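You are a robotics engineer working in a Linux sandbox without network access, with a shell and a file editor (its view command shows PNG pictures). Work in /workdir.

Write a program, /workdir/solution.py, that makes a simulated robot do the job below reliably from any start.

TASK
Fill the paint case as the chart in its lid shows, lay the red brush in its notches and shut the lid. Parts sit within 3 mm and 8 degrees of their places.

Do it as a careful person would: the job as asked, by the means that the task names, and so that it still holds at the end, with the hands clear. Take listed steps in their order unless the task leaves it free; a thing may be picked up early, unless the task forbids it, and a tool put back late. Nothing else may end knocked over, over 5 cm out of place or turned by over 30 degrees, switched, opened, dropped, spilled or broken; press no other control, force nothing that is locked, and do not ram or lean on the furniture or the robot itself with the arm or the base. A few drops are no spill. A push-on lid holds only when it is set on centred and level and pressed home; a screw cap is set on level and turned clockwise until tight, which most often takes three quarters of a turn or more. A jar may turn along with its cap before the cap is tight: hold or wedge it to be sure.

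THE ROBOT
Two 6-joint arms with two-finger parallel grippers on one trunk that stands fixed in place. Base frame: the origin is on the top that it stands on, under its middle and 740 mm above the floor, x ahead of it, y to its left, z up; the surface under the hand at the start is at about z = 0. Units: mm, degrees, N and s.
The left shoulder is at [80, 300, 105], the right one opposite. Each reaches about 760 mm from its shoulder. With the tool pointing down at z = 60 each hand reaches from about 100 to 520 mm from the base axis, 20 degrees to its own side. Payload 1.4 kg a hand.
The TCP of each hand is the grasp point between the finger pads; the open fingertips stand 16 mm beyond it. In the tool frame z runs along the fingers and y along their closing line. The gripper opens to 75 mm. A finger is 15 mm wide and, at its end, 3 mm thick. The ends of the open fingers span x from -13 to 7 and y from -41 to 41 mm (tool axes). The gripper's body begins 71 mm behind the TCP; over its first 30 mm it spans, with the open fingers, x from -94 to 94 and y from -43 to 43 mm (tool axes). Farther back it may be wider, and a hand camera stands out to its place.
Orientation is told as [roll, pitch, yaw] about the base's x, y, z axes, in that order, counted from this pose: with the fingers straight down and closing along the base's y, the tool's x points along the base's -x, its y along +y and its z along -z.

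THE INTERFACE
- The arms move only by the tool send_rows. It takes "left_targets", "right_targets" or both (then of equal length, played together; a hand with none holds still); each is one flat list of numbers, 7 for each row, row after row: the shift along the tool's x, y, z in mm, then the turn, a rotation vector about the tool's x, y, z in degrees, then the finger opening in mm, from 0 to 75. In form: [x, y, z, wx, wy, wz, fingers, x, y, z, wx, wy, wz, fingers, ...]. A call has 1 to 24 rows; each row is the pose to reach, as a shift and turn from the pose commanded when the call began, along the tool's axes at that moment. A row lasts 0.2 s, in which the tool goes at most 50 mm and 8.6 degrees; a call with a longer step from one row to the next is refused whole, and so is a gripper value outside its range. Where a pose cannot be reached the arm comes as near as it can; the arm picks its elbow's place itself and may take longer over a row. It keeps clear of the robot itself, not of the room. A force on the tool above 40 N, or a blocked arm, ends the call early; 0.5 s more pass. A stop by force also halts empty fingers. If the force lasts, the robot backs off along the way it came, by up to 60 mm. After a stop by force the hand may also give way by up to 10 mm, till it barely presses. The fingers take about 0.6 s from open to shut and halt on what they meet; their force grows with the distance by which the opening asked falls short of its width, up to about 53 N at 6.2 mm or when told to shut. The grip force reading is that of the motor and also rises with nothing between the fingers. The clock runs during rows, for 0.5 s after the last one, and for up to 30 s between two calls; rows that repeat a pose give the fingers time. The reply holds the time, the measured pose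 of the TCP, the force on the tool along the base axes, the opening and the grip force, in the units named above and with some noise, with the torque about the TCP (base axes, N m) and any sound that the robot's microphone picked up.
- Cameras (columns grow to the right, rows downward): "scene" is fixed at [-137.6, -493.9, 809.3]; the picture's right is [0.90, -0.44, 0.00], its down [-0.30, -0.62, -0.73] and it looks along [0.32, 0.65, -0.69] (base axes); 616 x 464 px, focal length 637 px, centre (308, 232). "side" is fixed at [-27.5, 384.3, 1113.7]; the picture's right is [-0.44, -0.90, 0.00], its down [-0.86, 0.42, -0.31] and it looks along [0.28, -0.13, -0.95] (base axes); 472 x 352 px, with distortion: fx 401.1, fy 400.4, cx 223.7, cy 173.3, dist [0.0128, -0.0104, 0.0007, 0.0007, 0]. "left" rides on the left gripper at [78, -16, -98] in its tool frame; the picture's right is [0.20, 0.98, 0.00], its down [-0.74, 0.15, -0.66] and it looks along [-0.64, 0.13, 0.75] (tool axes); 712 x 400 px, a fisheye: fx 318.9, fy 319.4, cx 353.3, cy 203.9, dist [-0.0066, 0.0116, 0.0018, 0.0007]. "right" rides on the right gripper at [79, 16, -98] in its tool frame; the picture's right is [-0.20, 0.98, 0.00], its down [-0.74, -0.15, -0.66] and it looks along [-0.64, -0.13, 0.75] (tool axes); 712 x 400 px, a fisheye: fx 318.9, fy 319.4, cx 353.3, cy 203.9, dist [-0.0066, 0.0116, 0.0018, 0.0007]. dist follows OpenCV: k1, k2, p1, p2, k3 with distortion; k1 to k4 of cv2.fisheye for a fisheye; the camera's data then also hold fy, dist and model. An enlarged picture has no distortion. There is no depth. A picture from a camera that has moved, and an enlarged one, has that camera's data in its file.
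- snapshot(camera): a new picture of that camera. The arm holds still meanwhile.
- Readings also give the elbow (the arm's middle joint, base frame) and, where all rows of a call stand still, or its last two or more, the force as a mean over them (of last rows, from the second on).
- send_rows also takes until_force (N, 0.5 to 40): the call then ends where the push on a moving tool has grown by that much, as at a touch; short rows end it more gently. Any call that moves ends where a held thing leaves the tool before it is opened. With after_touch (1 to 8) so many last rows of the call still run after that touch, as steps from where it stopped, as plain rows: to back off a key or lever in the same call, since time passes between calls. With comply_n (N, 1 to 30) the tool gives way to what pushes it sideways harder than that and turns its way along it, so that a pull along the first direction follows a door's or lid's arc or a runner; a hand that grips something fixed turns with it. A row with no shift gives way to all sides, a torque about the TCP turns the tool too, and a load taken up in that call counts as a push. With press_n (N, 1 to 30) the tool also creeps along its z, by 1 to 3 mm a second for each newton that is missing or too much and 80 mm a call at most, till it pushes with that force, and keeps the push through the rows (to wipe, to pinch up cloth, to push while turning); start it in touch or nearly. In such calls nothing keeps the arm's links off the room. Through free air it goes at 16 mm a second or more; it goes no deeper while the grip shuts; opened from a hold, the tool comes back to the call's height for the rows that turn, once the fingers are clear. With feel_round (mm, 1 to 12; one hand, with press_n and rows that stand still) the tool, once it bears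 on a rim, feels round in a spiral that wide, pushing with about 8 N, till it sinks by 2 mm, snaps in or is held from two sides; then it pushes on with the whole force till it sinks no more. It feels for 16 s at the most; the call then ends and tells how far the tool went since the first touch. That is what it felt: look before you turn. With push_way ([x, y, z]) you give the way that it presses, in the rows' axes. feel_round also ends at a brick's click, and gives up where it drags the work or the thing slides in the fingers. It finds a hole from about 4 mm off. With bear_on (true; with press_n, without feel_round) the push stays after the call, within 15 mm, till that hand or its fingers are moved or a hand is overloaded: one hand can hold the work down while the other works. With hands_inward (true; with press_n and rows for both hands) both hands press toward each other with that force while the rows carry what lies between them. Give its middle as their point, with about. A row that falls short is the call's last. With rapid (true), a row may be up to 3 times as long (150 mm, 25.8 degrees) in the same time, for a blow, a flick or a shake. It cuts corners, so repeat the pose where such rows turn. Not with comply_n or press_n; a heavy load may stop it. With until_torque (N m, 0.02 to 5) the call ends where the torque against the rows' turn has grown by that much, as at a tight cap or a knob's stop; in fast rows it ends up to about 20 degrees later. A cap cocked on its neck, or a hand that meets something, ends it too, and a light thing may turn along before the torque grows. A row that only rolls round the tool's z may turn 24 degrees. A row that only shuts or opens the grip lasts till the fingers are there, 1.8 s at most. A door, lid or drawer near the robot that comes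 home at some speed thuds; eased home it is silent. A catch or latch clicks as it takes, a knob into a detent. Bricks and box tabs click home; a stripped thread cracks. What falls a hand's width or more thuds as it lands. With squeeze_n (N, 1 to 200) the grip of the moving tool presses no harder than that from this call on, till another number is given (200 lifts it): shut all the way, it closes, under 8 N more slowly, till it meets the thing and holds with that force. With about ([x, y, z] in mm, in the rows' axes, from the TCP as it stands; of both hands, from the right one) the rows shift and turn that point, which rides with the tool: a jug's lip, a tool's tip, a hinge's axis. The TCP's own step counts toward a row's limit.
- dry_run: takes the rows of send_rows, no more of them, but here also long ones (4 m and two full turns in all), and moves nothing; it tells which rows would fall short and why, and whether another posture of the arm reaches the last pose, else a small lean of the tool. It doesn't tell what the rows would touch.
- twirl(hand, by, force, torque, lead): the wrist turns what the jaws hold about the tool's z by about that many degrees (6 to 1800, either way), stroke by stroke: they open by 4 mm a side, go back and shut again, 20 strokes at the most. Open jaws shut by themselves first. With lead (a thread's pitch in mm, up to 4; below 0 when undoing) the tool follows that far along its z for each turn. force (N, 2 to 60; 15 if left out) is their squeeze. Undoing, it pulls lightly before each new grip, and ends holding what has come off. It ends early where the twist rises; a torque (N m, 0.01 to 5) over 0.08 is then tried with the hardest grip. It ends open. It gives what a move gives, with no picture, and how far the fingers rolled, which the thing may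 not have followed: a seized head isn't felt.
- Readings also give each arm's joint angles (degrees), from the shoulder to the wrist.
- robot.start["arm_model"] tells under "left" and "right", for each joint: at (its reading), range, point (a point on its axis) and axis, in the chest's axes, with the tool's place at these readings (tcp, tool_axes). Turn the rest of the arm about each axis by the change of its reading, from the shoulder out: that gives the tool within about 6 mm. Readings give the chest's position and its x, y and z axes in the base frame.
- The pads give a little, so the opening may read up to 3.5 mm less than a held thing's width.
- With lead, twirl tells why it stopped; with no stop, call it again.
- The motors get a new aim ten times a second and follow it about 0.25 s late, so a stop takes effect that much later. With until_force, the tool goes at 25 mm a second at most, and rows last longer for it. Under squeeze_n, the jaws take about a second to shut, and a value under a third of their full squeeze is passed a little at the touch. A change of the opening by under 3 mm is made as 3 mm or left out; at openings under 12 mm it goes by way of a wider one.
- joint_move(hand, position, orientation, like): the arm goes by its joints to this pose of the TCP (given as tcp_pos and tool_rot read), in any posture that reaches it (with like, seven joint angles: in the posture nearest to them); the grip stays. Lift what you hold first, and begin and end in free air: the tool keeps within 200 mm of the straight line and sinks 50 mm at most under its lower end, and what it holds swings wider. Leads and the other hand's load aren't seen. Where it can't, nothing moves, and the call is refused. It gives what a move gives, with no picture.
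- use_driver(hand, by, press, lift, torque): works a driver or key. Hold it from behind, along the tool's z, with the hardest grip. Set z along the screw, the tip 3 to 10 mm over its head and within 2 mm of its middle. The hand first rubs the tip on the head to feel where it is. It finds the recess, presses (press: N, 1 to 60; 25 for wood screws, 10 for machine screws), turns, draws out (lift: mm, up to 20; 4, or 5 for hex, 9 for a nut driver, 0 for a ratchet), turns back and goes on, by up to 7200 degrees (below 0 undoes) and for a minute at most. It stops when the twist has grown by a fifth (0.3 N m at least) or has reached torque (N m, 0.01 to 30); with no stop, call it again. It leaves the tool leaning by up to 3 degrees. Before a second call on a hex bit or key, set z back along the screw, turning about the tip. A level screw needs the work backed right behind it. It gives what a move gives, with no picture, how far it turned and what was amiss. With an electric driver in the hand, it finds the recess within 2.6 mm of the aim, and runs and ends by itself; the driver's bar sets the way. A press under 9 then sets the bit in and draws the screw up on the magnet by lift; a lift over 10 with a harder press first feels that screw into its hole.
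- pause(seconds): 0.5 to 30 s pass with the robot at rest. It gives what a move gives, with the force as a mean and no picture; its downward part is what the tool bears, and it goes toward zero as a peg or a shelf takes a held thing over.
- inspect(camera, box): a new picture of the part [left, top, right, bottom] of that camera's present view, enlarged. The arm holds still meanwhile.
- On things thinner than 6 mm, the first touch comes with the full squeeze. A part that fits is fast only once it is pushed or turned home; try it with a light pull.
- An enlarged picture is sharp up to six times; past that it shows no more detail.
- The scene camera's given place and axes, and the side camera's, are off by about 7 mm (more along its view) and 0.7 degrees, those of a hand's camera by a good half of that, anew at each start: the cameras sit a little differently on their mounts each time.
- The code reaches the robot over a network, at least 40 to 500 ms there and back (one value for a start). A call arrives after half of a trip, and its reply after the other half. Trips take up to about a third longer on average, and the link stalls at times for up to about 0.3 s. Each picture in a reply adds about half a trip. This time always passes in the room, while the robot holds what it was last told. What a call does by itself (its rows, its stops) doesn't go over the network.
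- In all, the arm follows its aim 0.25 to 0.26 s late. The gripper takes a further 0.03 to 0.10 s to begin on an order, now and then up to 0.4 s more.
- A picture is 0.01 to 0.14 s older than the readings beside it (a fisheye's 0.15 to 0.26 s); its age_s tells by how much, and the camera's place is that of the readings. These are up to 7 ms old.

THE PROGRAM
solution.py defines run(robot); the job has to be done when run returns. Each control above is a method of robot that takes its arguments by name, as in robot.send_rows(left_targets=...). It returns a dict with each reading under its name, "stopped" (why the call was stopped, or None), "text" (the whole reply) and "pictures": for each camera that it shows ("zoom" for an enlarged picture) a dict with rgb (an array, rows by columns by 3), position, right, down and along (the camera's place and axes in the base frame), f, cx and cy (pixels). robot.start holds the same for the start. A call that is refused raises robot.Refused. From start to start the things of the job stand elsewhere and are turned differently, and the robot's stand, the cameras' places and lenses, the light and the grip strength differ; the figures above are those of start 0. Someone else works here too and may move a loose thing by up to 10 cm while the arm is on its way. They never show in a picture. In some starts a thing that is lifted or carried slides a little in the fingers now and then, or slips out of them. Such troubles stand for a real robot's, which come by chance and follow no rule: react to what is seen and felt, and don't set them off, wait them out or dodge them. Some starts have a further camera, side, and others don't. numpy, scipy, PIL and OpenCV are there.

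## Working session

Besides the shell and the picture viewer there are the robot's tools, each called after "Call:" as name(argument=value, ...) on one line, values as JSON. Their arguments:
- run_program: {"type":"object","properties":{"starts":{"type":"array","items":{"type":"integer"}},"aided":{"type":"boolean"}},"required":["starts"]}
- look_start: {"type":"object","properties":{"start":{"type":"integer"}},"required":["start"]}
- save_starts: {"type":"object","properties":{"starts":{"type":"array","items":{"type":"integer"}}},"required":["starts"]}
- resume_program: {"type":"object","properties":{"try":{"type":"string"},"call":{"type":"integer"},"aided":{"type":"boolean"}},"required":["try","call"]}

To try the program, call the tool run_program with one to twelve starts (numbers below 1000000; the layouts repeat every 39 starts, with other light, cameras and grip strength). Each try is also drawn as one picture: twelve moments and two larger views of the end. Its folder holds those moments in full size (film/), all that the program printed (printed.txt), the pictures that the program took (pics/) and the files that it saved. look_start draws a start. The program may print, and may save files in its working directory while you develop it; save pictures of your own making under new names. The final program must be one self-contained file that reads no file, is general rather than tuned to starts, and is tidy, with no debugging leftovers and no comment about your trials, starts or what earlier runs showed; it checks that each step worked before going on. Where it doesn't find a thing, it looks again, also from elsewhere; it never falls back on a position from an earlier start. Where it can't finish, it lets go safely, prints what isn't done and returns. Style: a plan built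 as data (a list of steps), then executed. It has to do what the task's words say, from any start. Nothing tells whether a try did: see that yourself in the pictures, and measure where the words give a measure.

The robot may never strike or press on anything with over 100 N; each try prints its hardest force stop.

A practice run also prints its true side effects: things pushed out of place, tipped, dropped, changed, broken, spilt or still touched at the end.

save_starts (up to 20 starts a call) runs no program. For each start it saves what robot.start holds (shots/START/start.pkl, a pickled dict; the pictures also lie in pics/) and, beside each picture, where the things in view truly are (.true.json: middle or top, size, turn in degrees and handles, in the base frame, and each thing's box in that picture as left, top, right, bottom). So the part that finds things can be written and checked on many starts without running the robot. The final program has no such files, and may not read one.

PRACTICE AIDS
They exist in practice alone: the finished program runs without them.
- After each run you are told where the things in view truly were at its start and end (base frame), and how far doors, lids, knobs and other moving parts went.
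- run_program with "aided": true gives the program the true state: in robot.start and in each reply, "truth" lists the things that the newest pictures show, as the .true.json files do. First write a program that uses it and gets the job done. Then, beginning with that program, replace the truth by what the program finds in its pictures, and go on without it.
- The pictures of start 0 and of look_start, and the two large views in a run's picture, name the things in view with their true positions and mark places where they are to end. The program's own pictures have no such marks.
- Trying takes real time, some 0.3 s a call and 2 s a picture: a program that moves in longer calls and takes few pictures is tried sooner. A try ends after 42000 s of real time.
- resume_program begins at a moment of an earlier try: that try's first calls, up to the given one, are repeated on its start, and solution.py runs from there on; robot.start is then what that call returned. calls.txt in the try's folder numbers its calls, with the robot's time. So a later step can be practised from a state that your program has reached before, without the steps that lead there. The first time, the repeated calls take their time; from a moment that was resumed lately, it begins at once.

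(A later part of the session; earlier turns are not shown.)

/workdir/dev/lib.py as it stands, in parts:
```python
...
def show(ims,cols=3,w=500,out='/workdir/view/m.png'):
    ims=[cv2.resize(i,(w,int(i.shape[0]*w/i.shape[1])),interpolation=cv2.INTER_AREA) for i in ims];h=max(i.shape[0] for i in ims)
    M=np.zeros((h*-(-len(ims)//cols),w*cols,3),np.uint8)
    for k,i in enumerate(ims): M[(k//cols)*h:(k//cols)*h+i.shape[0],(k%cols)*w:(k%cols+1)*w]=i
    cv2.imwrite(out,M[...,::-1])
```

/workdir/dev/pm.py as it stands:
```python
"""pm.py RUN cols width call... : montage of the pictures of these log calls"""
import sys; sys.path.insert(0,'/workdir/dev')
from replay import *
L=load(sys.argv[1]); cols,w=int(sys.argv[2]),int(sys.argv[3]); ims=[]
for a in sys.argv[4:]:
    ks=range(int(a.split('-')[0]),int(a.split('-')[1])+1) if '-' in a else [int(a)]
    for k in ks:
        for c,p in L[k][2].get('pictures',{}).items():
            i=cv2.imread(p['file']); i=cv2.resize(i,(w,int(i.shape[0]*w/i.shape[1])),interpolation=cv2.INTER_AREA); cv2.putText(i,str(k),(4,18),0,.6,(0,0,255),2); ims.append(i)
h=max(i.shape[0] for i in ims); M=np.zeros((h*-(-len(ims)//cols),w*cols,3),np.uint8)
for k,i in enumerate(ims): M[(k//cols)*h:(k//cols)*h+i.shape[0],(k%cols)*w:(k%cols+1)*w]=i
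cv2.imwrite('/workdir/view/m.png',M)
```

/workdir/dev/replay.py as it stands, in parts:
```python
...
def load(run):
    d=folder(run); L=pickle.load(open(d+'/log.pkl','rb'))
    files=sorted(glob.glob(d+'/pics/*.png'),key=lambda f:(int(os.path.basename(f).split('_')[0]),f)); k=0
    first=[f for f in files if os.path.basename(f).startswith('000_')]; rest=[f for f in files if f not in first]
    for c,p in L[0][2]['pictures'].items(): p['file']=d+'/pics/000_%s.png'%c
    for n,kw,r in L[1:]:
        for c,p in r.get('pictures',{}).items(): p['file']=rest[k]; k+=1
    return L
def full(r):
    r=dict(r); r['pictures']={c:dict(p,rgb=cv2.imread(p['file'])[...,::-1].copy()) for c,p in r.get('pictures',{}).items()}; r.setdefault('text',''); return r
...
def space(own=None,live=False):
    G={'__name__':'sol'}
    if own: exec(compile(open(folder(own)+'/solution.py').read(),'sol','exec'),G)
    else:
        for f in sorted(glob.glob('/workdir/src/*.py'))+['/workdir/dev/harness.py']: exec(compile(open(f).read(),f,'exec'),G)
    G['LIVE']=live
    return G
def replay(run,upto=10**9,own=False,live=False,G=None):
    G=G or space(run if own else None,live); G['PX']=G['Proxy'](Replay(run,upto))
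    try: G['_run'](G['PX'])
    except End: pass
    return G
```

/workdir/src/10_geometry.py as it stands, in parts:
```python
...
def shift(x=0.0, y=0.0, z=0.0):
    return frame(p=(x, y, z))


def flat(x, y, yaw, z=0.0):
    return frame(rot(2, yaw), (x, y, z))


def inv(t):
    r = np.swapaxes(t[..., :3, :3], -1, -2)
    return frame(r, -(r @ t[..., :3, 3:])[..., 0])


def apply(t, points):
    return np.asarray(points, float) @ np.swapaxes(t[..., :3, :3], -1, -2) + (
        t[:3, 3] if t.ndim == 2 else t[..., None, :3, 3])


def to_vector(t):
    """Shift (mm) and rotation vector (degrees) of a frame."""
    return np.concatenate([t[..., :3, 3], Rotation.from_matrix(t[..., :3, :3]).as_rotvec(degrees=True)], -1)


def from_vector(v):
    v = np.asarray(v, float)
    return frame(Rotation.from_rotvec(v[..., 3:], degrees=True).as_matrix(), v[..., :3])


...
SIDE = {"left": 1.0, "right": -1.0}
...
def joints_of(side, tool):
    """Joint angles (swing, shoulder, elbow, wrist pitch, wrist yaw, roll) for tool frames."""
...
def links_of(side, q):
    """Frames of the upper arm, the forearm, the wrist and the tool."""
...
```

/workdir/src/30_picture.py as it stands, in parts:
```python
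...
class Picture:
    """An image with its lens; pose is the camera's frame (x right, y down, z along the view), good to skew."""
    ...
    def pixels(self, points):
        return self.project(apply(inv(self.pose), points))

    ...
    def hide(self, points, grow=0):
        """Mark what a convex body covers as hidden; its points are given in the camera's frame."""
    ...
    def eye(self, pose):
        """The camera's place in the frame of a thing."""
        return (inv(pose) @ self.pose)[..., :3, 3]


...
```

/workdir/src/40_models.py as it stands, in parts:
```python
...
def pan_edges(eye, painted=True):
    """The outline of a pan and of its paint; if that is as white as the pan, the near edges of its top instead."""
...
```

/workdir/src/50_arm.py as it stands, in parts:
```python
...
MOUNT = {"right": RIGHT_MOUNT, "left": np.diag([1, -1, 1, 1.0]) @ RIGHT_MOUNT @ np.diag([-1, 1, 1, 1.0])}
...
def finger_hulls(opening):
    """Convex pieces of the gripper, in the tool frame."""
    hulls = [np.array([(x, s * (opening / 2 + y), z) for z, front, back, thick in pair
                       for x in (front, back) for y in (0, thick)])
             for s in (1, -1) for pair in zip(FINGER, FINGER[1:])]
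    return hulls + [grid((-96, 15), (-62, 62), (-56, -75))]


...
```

Call:
run_program(starts=[6,9], aided=true)

```text
start 6: the program ran to its end; ended at 1047 s after 600 calls; force stops 0; side effects: none; picture: runs/020_start6/film.png
truly, at the start (base frame, mm): paint case middle [340.0, 14.0, 9.0], turned -93.0 degrees; paint pan middle [188.0, -160.0, 8.0], turned 174.0 degrees; paint pan middle [180.0, -280.0, 8.0], turned 32.0 degrees; paint pan middle [316.0, 381.0, 8.0], turned -136.0 degrees; paint pan middle [478.0, -220.0, 8.0], turned -1.0 degrees; paint pan middle [246.0, 270.0, 8.0], turned 34.0 degrees; paint pan middle [164.0, 49.0, 8.0], turned -73.0 degrees; paint pan middle [385.0, 355.0, 8.0], turned 11.0 degrees; paint pan middle [255.0, -441.0, 8.0], turned 90.0 degrees; paint pan middle [480.0, -379.0, 8.0], turned -138.0 degrees; paint pan middle [278.0, -235.0, 8.0], turned 24.0 degrees; paint pan middle [421.0, 206.0, 8.0], turned 77.0 degrees; paint pan middle [303.0, 231.0, 8.0], turned -7.0 degrees; watercolour brush middle [374.0, -275.0, 18.0], turned -125.0 degrees; brush rest middle [374.0, -275.0, 10.0], turned -125.0 degrees; leaflet middle [588.0, 235.0, 133.0], turned -85.0 degrees
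truly, at the end (base frame, mm): paint case middle [340.0, 14.0, 9.0], turned -93.0 degrees; paint pan middle [385.0, 98.0, 14.0], turned -94.0 degrees; paint pan middle [383.0, 64.0, 14.0], turned 86.0 degrees; paint pan middle [381.0, 29.0, 14.0], turned 87.0 degrees; paint pan middle [379.0, -7.0, 14.0], turned 87.0 degrees; paint pan middle [376.0, -41.0, 14.0], turned -93.0 degrees; paint pan middle [375.0, -76.0, 14.0], turned -93.0 degrees; paint pan middle [329.0, 102.0, 14.0], turned -94.0 degrees; paint pan middle [327.0, 67.0, 14.0], turned 86.0 degrees; paint pan middle [325.0, 32.0, 14.0], turned -94.0 degrees; paint pan middle [323.0, -3.0, 14.0], turned 86.0 degrees; paint pan middle [320.0, -37.0, 14.0], turned 86.0 degrees; paint pan middle [319.0, -73.0, 14.0], turned -93.0 degrees; watercolour brush middle [281.0, 11.0, 15.0], turned -94.0 degrees; brush rest middle [374.0, -276.0, 10.0], turned -125.0 degrees; leaflet middle [588.0, 235.0, 133.0], turned -85.0 degrees
truly, parts that move: paint case lid turns from 0 (shut) to 112 (open) degrees: 112 at the start, 112 to 112 on the way, 112 at the end
fill well 3 of the back row: the case was not where it had been
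fill well 4 of the back row: the case was not where it had been
fill well 5 of the back row: the pan was not where it had been
fill well 5 of the back row: the case was not where it had been
fill well 6 of the back row: the case was not where it had been
fill well 1 of the front row: the case was not where it had been
fill well 2 of the front row: the case was not where it had been
fill well 5 of the front row: the pan was not where it had been
fill well 5 of the front row: the pan was not where it had been
fill well 6 of the front row: the case was not where it had been
fill well 6 of the front row: the case was not where it had been
fill well 6 of the front row: the pan did not go into its well
fill well 6 of the front row: the pan was not where it had been
lay the brush in its notches: the brush is not seen in its notches
lay the brush in its notches: it is not found, or no hand can take it
lay the brush in its notches: it is not found, or no hand can take it
lay the brush in its notches: it is not found, or no hand can take it
lay the brush in its notches: the case was not where it had been
lay the brush in its notches: it is not found, or no hand can take it
lay the brush in its notches: it is not found, or no hand can take it
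Not done: lay the brush in its notches; shut the lid
calls 601 pics 250 clock 1047.3 real 1661 robot 1329

start 9: the program ran to its end; ended at 1281 s after 800 calls; force stops 1, the hardest at 42 N; side effects: none; picture: runs/020_start9/film.png
truly, at the start (base frame, mm): paint case middle [362.0, -108.0, 9.0], turned -91.0 degrees; paint pan middle [562.0, -318.0, 8.0], turned 177.0 degrees; paint pan middle [340.0, -507.0, 8.0], turned 101.0 degrees; paint pan middle [90.0, 6.0, 8.0], turned 73.0 degrees; paint pan middle [198.0, -285.0, 8.0], turned -55.0 degrees; paint pan middle [188.0, -66.0, 8.0], turned 48.0 degrees; paint pan middle [191.0, 174.0, 8.0], turned -151.0 degrees; paint pan middle [332.0, 240.0, 8.0], turned 48.0 degrees; paint pan middle [192.0, -467.0, 8.0], turned -38.0 degrees; paint pan middle [186.0, -134.0, 8.0], turned 177.0 degrees; paint pan middle [517.0, -125.0, 8.0], turned -26.0 degrees; paint pan middle [270.0, 84.0, 8.0], turned 36.0 degrees; paint pan middle [420.0, 71.0, 8.0], turned -168.0 degrees; watercolour brush middle [389.0, -341.0, 18.0], turned -83.0 degrees; brush rest middle [389.0, -341.0, 10.0], turned -83.0 degrees; paint case lid middle [485.0, -111.0, 84.0], turned to 112.0 degrees (shut 0.0, open 112.0)
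truly, at the end (base frame, mm): paint case middle [363.0, -112.0, 9.0], turned -91.0 degrees; paint pan middle [404.0, -25.0, 14.0], turned -91.0 degrees; paint pan middle [404.0, -60.0, 14.0], turned -91.0 degrees; paint pan middle [404.0, -95.0, 14.0], turned -92.0 degrees; paint pan middle [403.0, -130.0, 14.0], turned 88.0 degrees; paint pan middle [402.0, -165.0, 14.0], turned 89.0 degrees; paint pan middle [401.0, -200.0, 14.0], turned -91.0 degrees; paint pan middle [348.0, -23.0, 14.0], turned -91.0 degrees; paint pan middle [348.0, -59.0, 14.0], turned 89.0 degrees; paint pan middle [348.0, -94.0, 14.0], turned -91.0 degrees; paint pan middle [347.0, -129.0, 14.0], turned 89.0 degrees; paint pan middle [346.0, -162.0, 17.0], turned 88.0 degrees; paint pan middle [182.0, -223.0, 8.0], turned 131.0 degrees; watercolour brush middle [389.0, -341.0, 18.0], turned -83.0 degrees; brush rest middle [389.0, -341.0, 10.0], turned -83.0 degrees; leaflet middle [593.0, 201.0, 133.0], turned -89.0 degrees
truly, parts that move: paint case lid turns from 0 (shut) to 112 (open) degrees: 112 at the start, 28.6 to 112 on the way, 112 at the end
fill well 3 of the back row: the pan is not of the colour that it seemed
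fill well 6 of the front row: the case was not where it had been
fill well 6 of the front row: stopped in row 2 (right hand): the force on the tool passed its limit at 42 N (the readings are from after the stop); the commanded pose is now the measured one
fill well 6 of the front row: the pan cannot be put in as it is held
fill well 6 of the front row: the pan is not seen in the hand
fill well 6 of the front row: the pan is not seen in the hand
fill well 6 of the front row: the pan did not go into its well
fill well 6 of the front row: the pan did not go into its well
Not done: fill well 6 of the front row; lay the brush in its notches; shut the lid
calls 801 pics 330 clock 1281.0 real 2209 robot 1804
```

```bash
cd /workdir; cat /tmp/t_all.txt | tr '\n' '|'; echo; grep -E '!!|attempt fill|lodged|load fits|laid|brush off|STOP|SOUND' runs/020_start6/dbg.txt | cut -c1-150
```

```text
0 1:lid[248, 35]-99 12:NOWAY 3s|1 1:lid[293, -192]-99 8:lid[507, -207]-99 2s|2 5:lid[439, 100]-99 2s|3 0:lid[524, 55]-99 5:STUCK[500, -62]-99 6:STUCK[153, 258]-99 9:STUCK[584, -86]-99 2s|4 3:lid[499, -173]-99 5:lid[555, -51]-99 8:STUCK[626, -145]-99 2s|5 5:via 4s|6 1:via 6s|7 1:via 7:via 9:STUCK[361, -244]-99 5s|8 3:via 3s|9 9:lid[517, -125]-99 3s|10 10:lid[441, 273]-99 3s|11 0:lid[427, 28]-99 3s|12 0:lid[526, 88]-99 3s|13 0:STUCK[333, 30]-99 10:via 12:NOWAY 5s|14 6:via 4s|15 2:via 3s|16 0:via 4s|17 1:via 2:via 6:via 8:STUCK[485, -286]-99 12:NOWAY 6s|18 1:STUCK[636, -51]-99 3s|19 1:via 4s|20 5:lid[472, -179]-99 2s|21 6:via 7:STUCK[294, 80]-99 12:NOWAY 3s|22 6:via 5s|23 0:STUCK[560, -129]-99 1:lid[300, -223]-99 2s|24 7:STUCK[212, 95]-99 10:STUCK[133, 388]-99 12:STUCK[510, -63]-99 3s|25 7:lid[362, -20]-99 12:NOWAY 4s|26 1s|27 3s|28 3:STUCK[176, -250]-99 2s|29 3:via 9:lid[504, -261]-99 4s|30 1:via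 4s|31 1:lid[466, -186]-99 3s|32 0:STUCK[202, 45]-99 7:STUCK[593, 62]-99 8:via 9:STUCK[283, -3]-99 12:NOWAY 4s|33 0:via 2s|34 9:STUCK[584, -122]-99 3s|35 1:lid[369, -75]-99 6:lid[480, 24]-99 2s|36 4:via 5:lid[386, 140]-99 4s|37 0:via 7:STUCK[34, -161]-99 4s|38 4:lid[426, 138]-99 5:STUCK[464, 228]-99 2s|
[20 p14 t32] attempt fill well 1 of the back row
[49 p26 t82]    lodged [ 0.2 -0.1 -0.5 -0.1 -1.1 -0.7]
[49 p26 t82] attempt fill well 2 of the back row
[92 p41 t160]    lodged [-0.7 -0.2 -0.4 -0.4  0.9 -0.4]
[92 p41 t160] attempt fill well 3 of the back row
[106 p46 t188]   !! Moved the case was not where it had been
[124 p54 t214]    lodged [-0.6 -0.2 -0.4  0.3  1.4  0.3]
[124 p54 t214] attempt fill well 4 of the back row
[136 p58 t240]    !! Moved the case was not where it had been
[139 p60 t243]     load fits 8 0.88/86
[141 p61 t247]     load fits 14 0.83/90
[143 p62 t250]     load fits 14 0.84/89
[152 p65 t264]    lodged [ 0.2  0.4  0.  -0.1  0.8  0.1]
[152 p65 t264] attempt fill well 5 of the back row
[155 p66 t272]   !! Moved the pan was not where it had been
[165 p69 t290]    !! Moved the case was not where it had been
[183 p77 t320]    lodged [-0.3 -0.1 -0.4  0.4  1.3  0.9]
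[183 p77 t320] attempt fill well 6 of the back row
[186 p78 t331]   !! Moved the case was not where it had been
[209 p87 t367]    lodged [ 0.6  0.3 -0.6 -0.  -1.9 -0. ]
[209 p87 t367] attempt fill well 1 of the front row
[221 p91 t391]   !! Moved the case was not where it had been
[237 p98 t412]    lodged [-0.6  0.1 -0.4  0.3  1.7 -0.2]
[237 p98 t412] attempt fill well 2 of the front row
[247 p101 t436]    !! Moved the case was not where it had been
[263 p108 t460]    lodged [ 0.1 -0.1 -0.6 -0.6 -0.1 -0.5]
[263 p108 t460] attempt fill well 3 of the front row
[287 p118 t505]    lodged [ 0.4 -0.  -0.7  0.  -1.7 -0.6]
[287 p118 t505] attempt fill well 4 of the front row
[299 p123 t526]     load fits 3 0.87/116
[301 p124 t531]     load fits 14 0.81/115
[303 p125 t534]     load fits 8 0.85/83
[312 p128 t548]    lodged [-0.1 -0.4 -0.1  0.1  1.1 -0.1]
[312 p128 t548] attempt fill well 5 of the front row
[316 p130 t555]   !! Moved the pan was not where it had been
[321 p132 t568]   !! Moved the pan was not where it had been
[349 p143 t614]    lodged [-0.6 -1.   0.1 -1.1  0.5 -0. ]
[349 p143 t614] attempt fill well 6 of the front row
[361 p148 t635]     load fits 7 0.71/80
[363 p149 t640]     load fits 8 0.73/116
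[365 p150 t644]     load fits 11 0.82/115
[378 p155 t664]     load fits 11 0.76/123
[380 p156 t667]     load fits 11 0.80/116
[382 p157 t671]     load fits 10 0.82/115
[391 p160 t683]   !! Moved the case was not where it had been
[396 p163 t689]     load fits 10 0.76/82
[398 p164 t694]     load fits 11 0.75/120
[403 p166 t700]     load fits 13 0.83/87
[405 p167 t704]     load fits 13 0.79/131
[413 p170 t717]     load fits 5 0.75/85
[415 p171 t721]     load fits 13 0.83/87
[425 p175 t733]     load fits 3 0.88/112
[427 p176 t736]     load fits 9 0.80/112
[429 p177 t739]     load fits 10 0.79/120
[440 p181 t753]   !! Moved the case was not where it had been
[445 p184 t759]     load fits 9 0.70/127
[447 p185 t764]     load fits 11 0.72/134
[455 p188 t776]     load fits 7 0.79/85
[457 p189 t780]     load fits 12 0.76/133
[465 p192 t790]     load fits 8 0.95/87
[467 p193 t793]     load fits 13 0.76/134
[479 p198 t810]     load fits 9 0.81/85
[481 p199 t814]     load fits 13 0.75/131
[490 p202 t826]   !! Awkward the pan did not go into its well
[492 p203 t830]      load fits 8 0.94/87
[503 p206 t853]   !! Moved the pan was not where it had been
[515 p211 t871]     load fits 7 0.75/121
[517 p212 t876]     load fits 4 0.89/81
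[519 p213 t879]     load fits 13 0.71/85
[521 p214 t882]     load fits 4 0.88/82
[523 p215 t885]     load fits 11 0.71/85
[525 p216 t889]     load fits 4 0.89/81
[527 p217 t891]     load fits 11 0.74/112
[529 p218 t894]     load fits 4 0.88/81
[538 p221 t909]    lodged [ 1.5 -0.1  1.5  1.2  1.  -0.1]
[554 p228 t937]   brush off [ 8.   0.4 37.9  0.4 -1.2  0.3] held [ 7.7 -1.9  8.2]
[556 p229 t941]   brush off [-2.2 -3.5 12.2 -0.2  2.5 -0.4] held [ 6.  -2.2 10.2]
[558 p230 t943]   brush off [-0.8  1.3  5.9 -0.4  0.4  0. ] held [ 5.3 -2.6 12.9]
[562 p231 t948]   !! Setback the brush is not seen in its notches
[587 p243 t1010]    !! Moved the case was not where it had been
```

```bash
cd /workdir; awk -F'[][ ]' '{k=$2+0} (k>=94&&k<=110)||(k>=126&&k<=137)||(k>=152&&k<=166)||(k>=183&&k<=187)||(k>=312&&k<=325)' runs/020_start6/dbg.txt | grep -v -E 'steady|= True$' | cut -c1-165
```

```text
[95 p42 t168]   pic left case None pans 10 as 10 chart 12 brush (10, 1) [0. 0. 0. 0. 0. 0.]
[96 p43 t168]   colour [0.73 0.14 0.13] [0.73 0.13 0.13] 3.1398543678143533
[98 p44 t171]   colour [0.61 0.09 0.09] [0.73 0.14 0.13] 3.850420776556692
[98 p44 t171]   close [-0.3 -3.7  0.5  0.5  0.1  0. ] [ 0.   0.3  0.4  1.4 -2.5 -0.4]
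[101 p44 t177]  seat_pan left 2
[101 p44 t177]   travel left (385 30 59 y87 t10) True
[104 p45 t185]    pic left case ('0.86', (16, -1)) pans 10 as 10 chart 12 brush (10, 1) [ 0.   0.6  0.1  2.  -2.1 -1.4]
[106 p46 t188]   pic left case ('0.91', (18, 1)) pans 10 as 10 chart 12 brush (10, 1) [ 0.   0.6  0.1  2.5 -1.9 -2.6]
[106 p46 t188]   !! Moved the case was not where it had been
[108 p47 t191]   pic left case ('0.90', (18, 1)) pans 10 as 10 chart 12 brush (10, 1) [ 0.   0.7  0.1  2.6 -2.  -2.8]
[108 p47 t191]  seat_pan left 2
[108 p47 t191]   travel left (367 21 59 y88 t10) True 
[110 p48 t193]   pic left case ('0.91', (20, 1)) pans 10 as 10 chart 12 brush (10, 1) [ 0.   0.8  0.   2.6 -2.  -2.9]
[127 p55 t222]    pic right case None pans 9 as 9 chart 12 brush (5, 1) [ 0.   0.1  0.3 -0.5 -1.8  1.2]
[129 p56 t225]   pic right case None pans 9 as 9 chart 12 brush (5, 1) [ 0.   0.1  0.3 -0.5 -1.8  1.2]
[131 p57 t228]   colour [0.79 0.38 0.51] [0.95 0.46 0.58] 3.835157370332986
[131 p57 t228]   close [ 0.2  0.6 -1.6 -0.6  0.8 -0.1] [ 0.   0.   0.2 -0.5 -1.8  1.2]
[134 p57 t233]  seat_pan right 3
[134 p57 t233]   travel right (363 -19 59 y-94 t10) True
[136 p58 t240]    pic right case ('0.93', (3, 0)) pans 9 as 9 chart 12 brush (5, 1) [ 0.   0.   0.2 -0.6 -1.7  1.1]
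[136 p58 t240]    !! Moved the case was not where it had been
[136 p58 t240]  seat_pan right 3
[136 p58 t240]   travel right (382 -11 59 y-93 t10) True 
[152 p65 t264]    lodged [ 0.2  0.4  0.  -0.1  0.8  0.1]
[152 p65 t264] attempt fill well 5 of the back row
[152 p65 t264]  pick pan(244 279 0 y34 t0) Move(23.1 left w36 (-5 -0 24 y180 t20) ->(381 -42 6 y-93 t0))
[152 p65 t264]   travel right (225 -395 130 y150 t10) 
[153 p65 t270]   travel left (240 276 84 y-146 t20) 52.0 
[155 p66 t272]   pic left case ('0.85', (10, 0)) pans 8 as 8 chart 12 brush (5, 1) [ 0.   1.  -0.   2.8 -2.1 -2. ]
[155 p66 t272]   !! Moved the pan was not where it had been
[155 p66 t272]  pick pan(235 265 0 y34 t0) Move(23.2 left w36 (-5 -0 24 y180 t20) ->(381 -42 6 y-93 t0))
[155 p66 t272]   travel left (231 263 84 y-146 t20) 52.0 
[157 p67 t274]   pic left case ('0.78', (11, 0)) pans 8 as 8 chart 12 brush (5, 1) [ 0.   1.  -0.   2.7 -2.1 -2.3]
[159 p68 t278]   colour [0.28 0.14 0.44] [0.29 0.16 0.41] 3.937253024682737
[159 p68 t278]   close [-2.1 -0.7  0.8  0.1  0.6  0.8] [ 0.   0.6  0.6  2.3 -2.  -3.1]
[162 p68 t284]  seat_pan left 4
[162 p68 t284]   travel left (381 -38 61 y88 t20) True
[165 p69 t290]    pic left case ('0.81', (20, 1)) pans 8 as 8 chart 12 brush (5, 1) [ 0.   0.5  0.6  2.3 -1.9 -2.8]
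[165 p69 t290]    !! Moved the case was not where it had been
[165 p69 t290]  seat_pan left 4
[165 p69 t290]   travel left (363 -48 61 y88 t20) True 
[183 p77 t320]    lodged [-0.3 -0.1 -0.4  0.4  1.3  0.9]
[183 p77 t320] attempt fill well 6 of the back row
[183 p77 t320]  pick pan(170 44 0 y105 t0) Move(23.1 right w36 (-3 -0 24 y180 t10) ->(359 -86 6 y87 t0))
[183 p77 t320]   travel left (225 395 130 y-150 t10) 
[184 p77 t326]   travel right (171 41 84 y-75 t10) 52.0 
[186 p78 t331]   pic right case ('0.85', (3, 0)) pans 7 as 7 chart 12 brush (5, 1) [ 0.   0.1  0.3 -0.6 -1.6  1.2]
[186 p78 t331]   !! Moved the case was not where it had been
[186 p78 t331]  pick pan(167 52 0 y108 t0) Move(22.9 right w36 (-3 -0 24 y180 t10) ->(380 -73 6 y87 t0))
[186 p78 t331]   travel right (168 49 84 y-72 t10) 52.0 
[312 p128 t548]    lodged [-0.1 -0.4 -0.1  0.1  1.1 -0.1]
[312 p128 t548] attempt fill well 5 of the front row
[312 p128 t548]  pick pan(399 215 0 y75 t0) Move(18.9 right w36 (-8 -0 23 y180 t40) ->(327 -39 6 y87 t0))
[312 p128 t548]   travel right (397 207 83 y-105 t40) 52.0
[314 p129 t551]    pic right case ('0.96', (3, 0)) pans 1 as 1 chart 12 brush (20, 0) [ 0.   0.2  0.1 -0.4 -1.8  1.2]
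[316 p130 t555]   pic right case None pans 2 as 2 chart 12 brush (20, 0) [ 0.   0.2  0.1 -0.4 -1.8  1.2]
[316 p130 t555]   !! Moved the pan was not where it had been
[316 p130 t555]  pick pan(429 207 0 y77 t0) Move(16.8 left w24 (0 3 24 y90 t10) ->(327 -39 6 y87 t0))
[316 p130 t555]   travel right (225 -395 130 y150 t10) 
[317 p130 t562]   travel left (426 208 84 y167 t10) 40.0
[319 p131 t564]    pic left case ('0.85', (15, 0)) pans 2 as 2 chart 12 brush (20, 0) [ 0.   0.7  0.3  2.7 -2.4 -1.7]
[321 p132 t568]   pic left case ('0.90', (19, 0)) pans 2 as 2 chart 12 brush (20, 0) [ 0.   0.6  0.3  2.9 -2.6 -1.6]
[321 p132 t568]   !! Moved the pan was not where it had been
[321 p132 t568]  pick pan(406 198 0 y76 t0) Move(16.9 left w24 (0 3 24 y90 t10) ->(306 -47 6 y87 t0))
[321 p132 t568]   travel left (403 199 84 y166 t10) 40.0 
[323 p133 t572]   pic left case ('0.83', (19, 0)) pans 2 as 2 chart 12 brush (20, 0) [ 0.   0.6  0.3  2.9 -2.7 -1.7]
[325 p134 t576]   colour [0.08 0.08 0.08] [0.11 0.1  0.1 ] 3.780347253840871
[325 p134 t576]   close [-0.6  0.7 -1.1  1.3  0.1  0.6] [ 0.   0.5  0.3  2.7 -2.6 -1.8]
```

```bash
cd /workdir/dev; cat > rec.py <<'EOF'
"""rec.py RUN: replay own solution; record learn_level observations and the close pictures' contexts -> /tmp/rec_RUN.pkl"""
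import sys; sys.path.insert(0,'/workdir/dev')
from replay import *
run=sys.argv[1]; G=space(run); OBS=[]; CTX={}
A=G['Arm']; ll=A.learn_level
def learn(arm,picture,fit,*a,**k):
    OBS.append(dict(k=G['PX']._r.k,side=arm.side,read=arm.read.copy(),in_tool=G['inv'](arm.tool)@fit.pose,cov=fit.covariance,share=fit.share,found=fit.found,caller=sys._getframe(1).f_code.co_name,load=arm.load is not None,offsets=arm.offsets.copy(),mount=arm.mount,truth=getattr(G['PX'],'now',None)))
    return ll(arm,picture,fit,*a,**k)
A.learn_level=learn
ad=A.adopt
def adopt(arm,data):
    p=ad(arm,data); R=G.get('RIG')
    if R is not None:
        sc=R.scene
        CTX[G['PX']._r.k]=dict(side=arm.side,tool=arm.tool,mount=arm.mount,width=arm.width,gain=p.gain,held=None if arm.load is None else arm.load.held.copy(),case=sc.case,filled=list(sc.filled),lid=sc.lid,brush=sc.brush and sc.brush.pose,pans=[q.pose for q in sc.pans])
    return p
A.adopt=adopt
replay(run,G=G); pickle.dump((OBS,CTX),open('/tmp/rec_%s.pkl'%run,'wb'))
EOF
(python rec.py 20_6 >/dev/null 2>/tmp/r1.err & python rec.py 20_9 > /dev/null 2>/tmp/r2.err; wait); cat /tmp/r?.err | tail; ls -la /tmp/rec_*
```

```text
-rw-r--r-- 1 agent agent  854827 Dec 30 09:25 /tmp/rec_20_6.pkl
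-rw-r--r-- 1 agent agent 1050094 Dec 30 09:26 /tmp/rec_20_9.pkl
```

```bash
cd /workdir/dev; cat > t6.py <<'EOF'
from lib import *
for run in ('20_6','20_9'):
    OBS,CTX=pickle.load(open('/tmp/rec_%s.pkl'%run,'rb'))
    for side in SIDE:
        O=[o for o in OBS if o['side']==side and o['caller']!='look_closely']
        def tc(o):
            t=[t for t in o['truth'] if t['name']=='paint case']
            return flat(*t[0]['centre'][:2],t[0]['yaw'])@shift(0,2) if t else None
        O=[o for o in O if tc(o) is not None]
        R=np.array([o['read'] for o in O]);I=np.array([o['in_tool'] for o in O]);C=np.array([tc(o) for o in O])
        Q=joints_of(side,R)
        def res(x,mode):
            T=links_of(side,Q+x[:6])[3]
            if mode: T=T@from_vector(x[6:12])
            return to_vector(inv(C)@T@I)
        for mode in (0,1):
            r=least_squares(lambda x:np.r_[(res(x,mode)/(1,1,1,.3,.3,.3)).ravel(),x[6:]/3],np.zeros(12 if mode else 6),loss='soft_l1')
            e=res(r.x,mode)
            print(run,side,len(O),r.x,'rms',np.sqrt((e**2).mean(0)),'max',np.abs(e).max(0))
        print('   learned',O[-1]['offsets'],'mount',to_vector(inv(MOUNT[side])@O[-1]['mount']))
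EOF
python t6.py
```

```text
20_6 left 107 [ 3.    2.17 -1.59  3.64 -2.58  0.84] rms [2.83 2.78 1.9  0.58 0.31 0.26] max [11.97 11.81  7.81  2.51  1.41  1.25]
20_6 left 107 [ 2.84  2.36 -0.74  2.42 -2.12  0.58 -0.62 -0.12 -4.96  0.49 -0.1   0.1 ] rms [2.79 2.5  2.12 0.44 0.3  0.25] max [12.05 10.25  8.45  2.49  1.29  1.26]
   learned [ 0.    0.76  0.81  2.54 -2.28 -0.15] mount [ 0.84 -0.02 -4.31 -0.29 -0.07  0.29]
20_6 right 98 [ 0.16  0.38 -0.17 -0.38 -1.66  1.45] rms [2.   1.76 0.9  0.31 0.26 0.26] max [12.2  12.64  3.77  1.99  1.06  1.88]
20_6 right 98 [ 0.12  0.52 -0.02 -0.59 -1.42  1.29 -0.12 -0.14 -1.62  0.31  0.07  0.11] rms [1.9  1.73 0.88 0.29 0.24 0.26] max [12.21 12.24  4.38  1.97  1.08  1.86]
   learned [ 0.    0.49 -0.08 -0.18 -1.59  1.28] mount [ 4.57 -2.77 -2.7  -0.17  0.08 -0.17]
20_9 left 19 [-0.04  0.1   0.4  -1.16  0.58 -0.36] rms [1.26 2.11 1.3  0.26 0.21 0.34] max [2.88 6.76 3.07 0.45 0.44 0.57]
20_9 left 19 [ 0.12 -0.07  1.42 -2.24  0.64 -0.66 -1.92 -0.59 -3.13  0.24  0.19  0.45] rms [1.19 1.77 1.14 0.24 0.19 0.34] max [2.57 5.39 2.23 0.42 0.42 0.57]
   learned [ 0.   -0.24  0.84 -1.21  0.69  0.22] mount [ 0.15 -0.42 -0.47 -0.08  0.01 -0.03]
20_9 right 235 [ 0.24 -1.37  1.59 -2.62 -0.09  1.26] rms [1.45 1.32 1.74 0.35 0.33 0.2 ] max [3.31 4.99 4.97 1.05 1.39 0.56]
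20_9 right 235 [ 0.2  -1.01  1.98 -3.36  0.16  1.24  0.12  0.02 -3.85  0.2   0.26 -0.01] rms [1.1  1.19 1.39 0.32 0.29 0.21] max [3.2  3.77 3.53 1.04 1.13 0.57]
   learned [ 0.    0.2  -0.34 -2.76  0.04  1.35] mount [-0.27 -2.04  0.59 -0.14  0.14 -0.1 ]
```

```bash
cd /workdir; awk -F'[][ ]' '{k=$2+0} (k>=349&&k<=392)' runs/020_start6/dbg.txt | grep -v -E 'steady|= True$| pic |load fits' | cut -c1-150; grep -E '!!|attempt fill|lodged|STOP|SOUND' runs/020_start9/dbg.txt | cut -c1-130; python dev/pm.py 20_6 3 520 361 365 369 371 373 375 376 378 380 382
```

```text
[349 p143 t614]    lodged [-0.6 -1.   0.1 -1.1  0.5 -0. ]
[349 p143 t614] attempt fill well 6 of the front row
[349 p143 t614]  pick pan(287 221 0 y173 t0) Move(23.4 left w36 (3 -0 24 y-0 t10) ->(303 -83 6 y86 t0))
[349 p143 t614]   travel left (284 222 84 y173 t10) 52.0 
[353 p145 t623]   colour [0.89 0.86 0.81] [1.   0.94 0.89] 3.8194922080625084
[353 p145 t623]   close [ 0.8  0.2  0.1 -0.5  0.5 -0.3] [ 0.   1.   0.   2.6 -2.1 -1.5]
[356 p145 t628]  seat_pan left 11
[356 p145 t628]   travel left (304 -79 59 y87 t10) True
[361 p148 t635]   gaps [0.8 1.9] h 26.0 pan [ 0.2  1.4 26.1  0.4 -0.1  0.4] held [ 0.6  0.1 22.3] 
[363 p149 t640]   gaps [-2.   1.9] h 4.8 pan [-2.5  1.3  5.7  3.7  1.1 -0. ] held [ 2.4  0.1 21.1] 
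[365 p150 t644]   gaps [1.3 3.3] h 3.8 pan [ 0.6  2.7  6.8  5.1 -6.8  0.1] held [ 2.7  0.1 20.4] 
[370 p151 t650]   gaps [2.3 3.8] h -0.0 pan [ 1.6  3.1  3.5  6.3 -7.5  0.2] held [ 2.7  0.1 20.4] sunk
[372 p152 t652]   gaps [1.9 2.8] h -0.7 pan [ 1.   2.1  3.3  7.3 -8.1  0.4] held [ 2.7  0.1 20.4] sunk
[374 p153 t655]   gaps [0.2 0.6] h -1.1 pan [-0.7 -0.1  3.   7.6 -8.5  0.3] held [ 2.7  0.1 20.4] sunk
[376 p154 t661]   gaps [0.  0.2] h 2.2 pan [-0.6 -0.2  2.4  0.3 -0.9  0.5] held [ 2.7  0.1 20.4] sunk
[378 p155 t664]   gaps [ 4.5 -0.2] h 7.1 pan [ 3.8 -0.6  8.6 -0.1 -7.3  0.3] held [-1.1  0.2 25.2] 
[380 p156 t667]   gaps [-1.1  0.6] h 7.7 pan [-1.8  0.2  8.8  3.9  0.8  0.6] held [ 2.2  0.2 21.2] 
[382 p157 t671]   gaps [1.4 3. ] h 4.7 pan [ 0.7  2.4  7.4  4.7 -5.9  0. ] held [ 2.6  0.2 20.5] 
[387 p158 t678]   gaps [2.8 3.1] h -0.2 pan [ 2.   2.4  3.3  6.4 -7.3  0.3] held [ 2.6  0.2 20.5] sunk
[389 p159 t680]   gaps [2.6 3. ] h -0.6 pan [ 1.7  2.3  3.3  7.2 -7.8  0.3] held [ 2.6  0.2 20.5] sunk
[391 p160 t683]   !! Moved the case was not where it had been
[81 p33 t172] attempt fill well 1 of the back row
[113 p45 t228]    lodged [-0.1 -0.2 -0.7  0.  -1.  -0.3]
[113 p45 t228] attempt fill well 2 of the back row
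[143 p56 t284]    lodged [-0.3 -0.3 -0.4 -0.3  1.   0.2]
[143 p56 t284] attempt fill well 3 of the back row
[148 p58 t298]   !! Setback the pan is not of the colour that it seemed
[197 p86 t378]    lodged [-0.1  0.9 -0.6 -0.1  0.2 -0.2]
[197 p86 t378] attempt fill well 4 of the back row
[224 p97 t423]    lodged [-0.2 -0.2 -0.2 -0.2  1.  -0.4]
[224 p97 t423] attempt fill well 5 of the back row
[248 p107 t459]    lodged [ 0.5  0.1 -0.6 -0.1 -1.3  0.1]
[248 p107 t459] attempt fill well 6 of the back row
[273 p117 t502]    lodged [-1.2  0.1 -0.7  0.1  0.4 -0. ]
[273 p117 t502] attempt fill well 1 of the front row
[303 p129 t551]    lodged [-0.7 -0.2 -0.5  0.5  1.1  0.2]
[303 p129 t551] attempt fill well 2 of the front row
[334 p141 t602]    lodged [-0.4 -1.4  0.4 -1.4 -0.4 -0.2]
[334 p141 t602] attempt fill well 3 of the front row
[359 p151 t644]    lodged [ 0.2  0.1 -0.8  0.1 -1.9  0.2]
[359 p151 t644] attempt fill well 4 of the front row
[386 p162 t693]    lodged [-0.4 -0.2 -0.1 -0.2  1.2  0.2]
[386 p162 t693] attempt fill well 5 of the front row
[445 p186 t777]    lodged [-0.7  0.  -0.5  0.  -0.2 -0.1]
[445 p186 t777] attempt fill well 6 of the front row
[495 p207 t847]   !! Moved the case was not where it had been
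[497 p208 t850]   !! Awkward the pan cannot be put in as it is held
[503 p209 t861]    STOP send_rows stopped in row 2 (right hand): the force on the tool passed its limit at 42 N (the readings are 
[503 p209 t861]    !! Setback stopped in row 2 (right hand): the force on the tool passed its limit at 42 N (the readings are from
[505 p210 t863]   !! Awkward the pan cannot be put in as it is held
[537 p222 t927]   !! Setback the pan is not seen in the hand
[616 p255 t1033]   !! Awkward the pan did not go into its well
[619 p256 t1042]    !! Setback the pan is not seen in the hand
[693 p287 t1133]   !! Awkward the pan did not go into its well
[789 p326 t1258]   !! Awkward the pan did not go into its well
```

View /workdir/view/m.png

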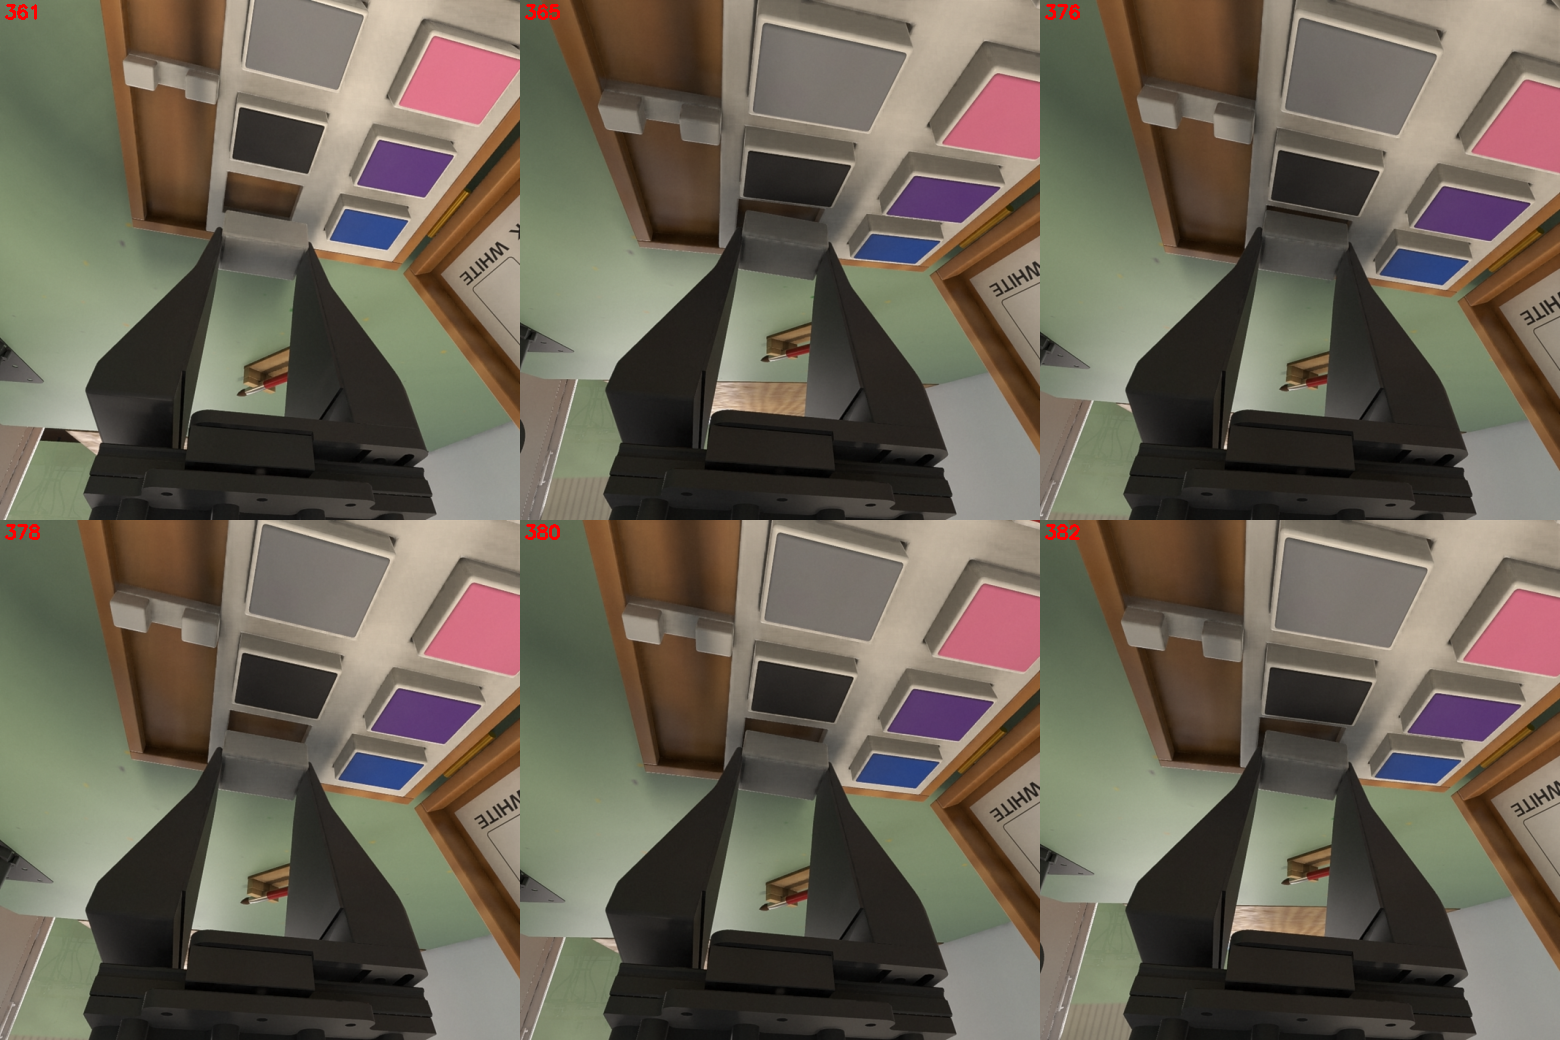

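```bash
cd /workdir/dev; cat > ctx.py <<'EOF'
from lib import *
from replay import load, full
_C={}
def ctx(run,k):
    """Picture (fingers hidden) and context of call k"""
    if run not in _C: _C[run]=(load(run),pickle.load(open('/tmp/rec_%s.pkl'%run,'rb'))[1])
    L,C=_C[run]; c=C[k]; data=list(full(L[k][2])['pictures'].values())[0]
    p=Picture(data,c['gain']); p.pose=c['tool']@c['mount']
    for hull in finger_hulls(c['width']): p.hide(apply(inv(c['mount']),hull),p.focal[0]*0.002)
    return p,c
def crop(p,P,half=90,scale=4,pts=(),stretch=True):
    u=p.pixels(np.array([P]))[0].astype(int); x0,y0=np.clip(u-half,0,p.size-2*half)
    im=p.rgb[y0:y0+2*half,x0:x0+2*half]
    if stretch: im=255*np.clip(im/np.percentile(im,97),0,1)**.8
    im=cv2.resize(np.clip(im,0,255).astype(np.uint8),None,fx=scale,fy=scale,interpolation=cv2.INTER_CUBIC)
    for Q,c in pts:
        for v in p.pixels(Q):
            if (abs(v)<5000).all(): cv2.circle(im,tuple(np.round(((v-(x0,y0)+.5)*scale-.5)*16).astype(int).tolist()),20,c,-1,cv2.LINE_AA,4)
    return im
EOF
cat > t7.py <<'EOF'
from ctx import *
ims=[]
p,c0=ctx('20_6',358) if 358 in pickle.load(open('/tmp/rec_20_6.pkl','rb'))[1] else ctx('20_6',360)
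print(to_vector(c0['held']))
for k in (361,365,378):
    p,c=ctx('20_6',k); P=c['tool']@c0['held']
    ims.append(crop(p,apply(P,(0,0,7))))
for k in (361,365,378):
    p,c=ctx('20_6',k); P=c['tool']@c0['held']
    E=pan_edges(p.eye(P),False)
    ims.append(crop(p,apply(P,(0,0,7)),pts=[(apply(P,E[:,:3]),(255,0,0))]))
show(ims,3,520)
EOF
python t7.py
```

```text
[  0.63   0.    23.26 179.2    0.01 -15.56]
```

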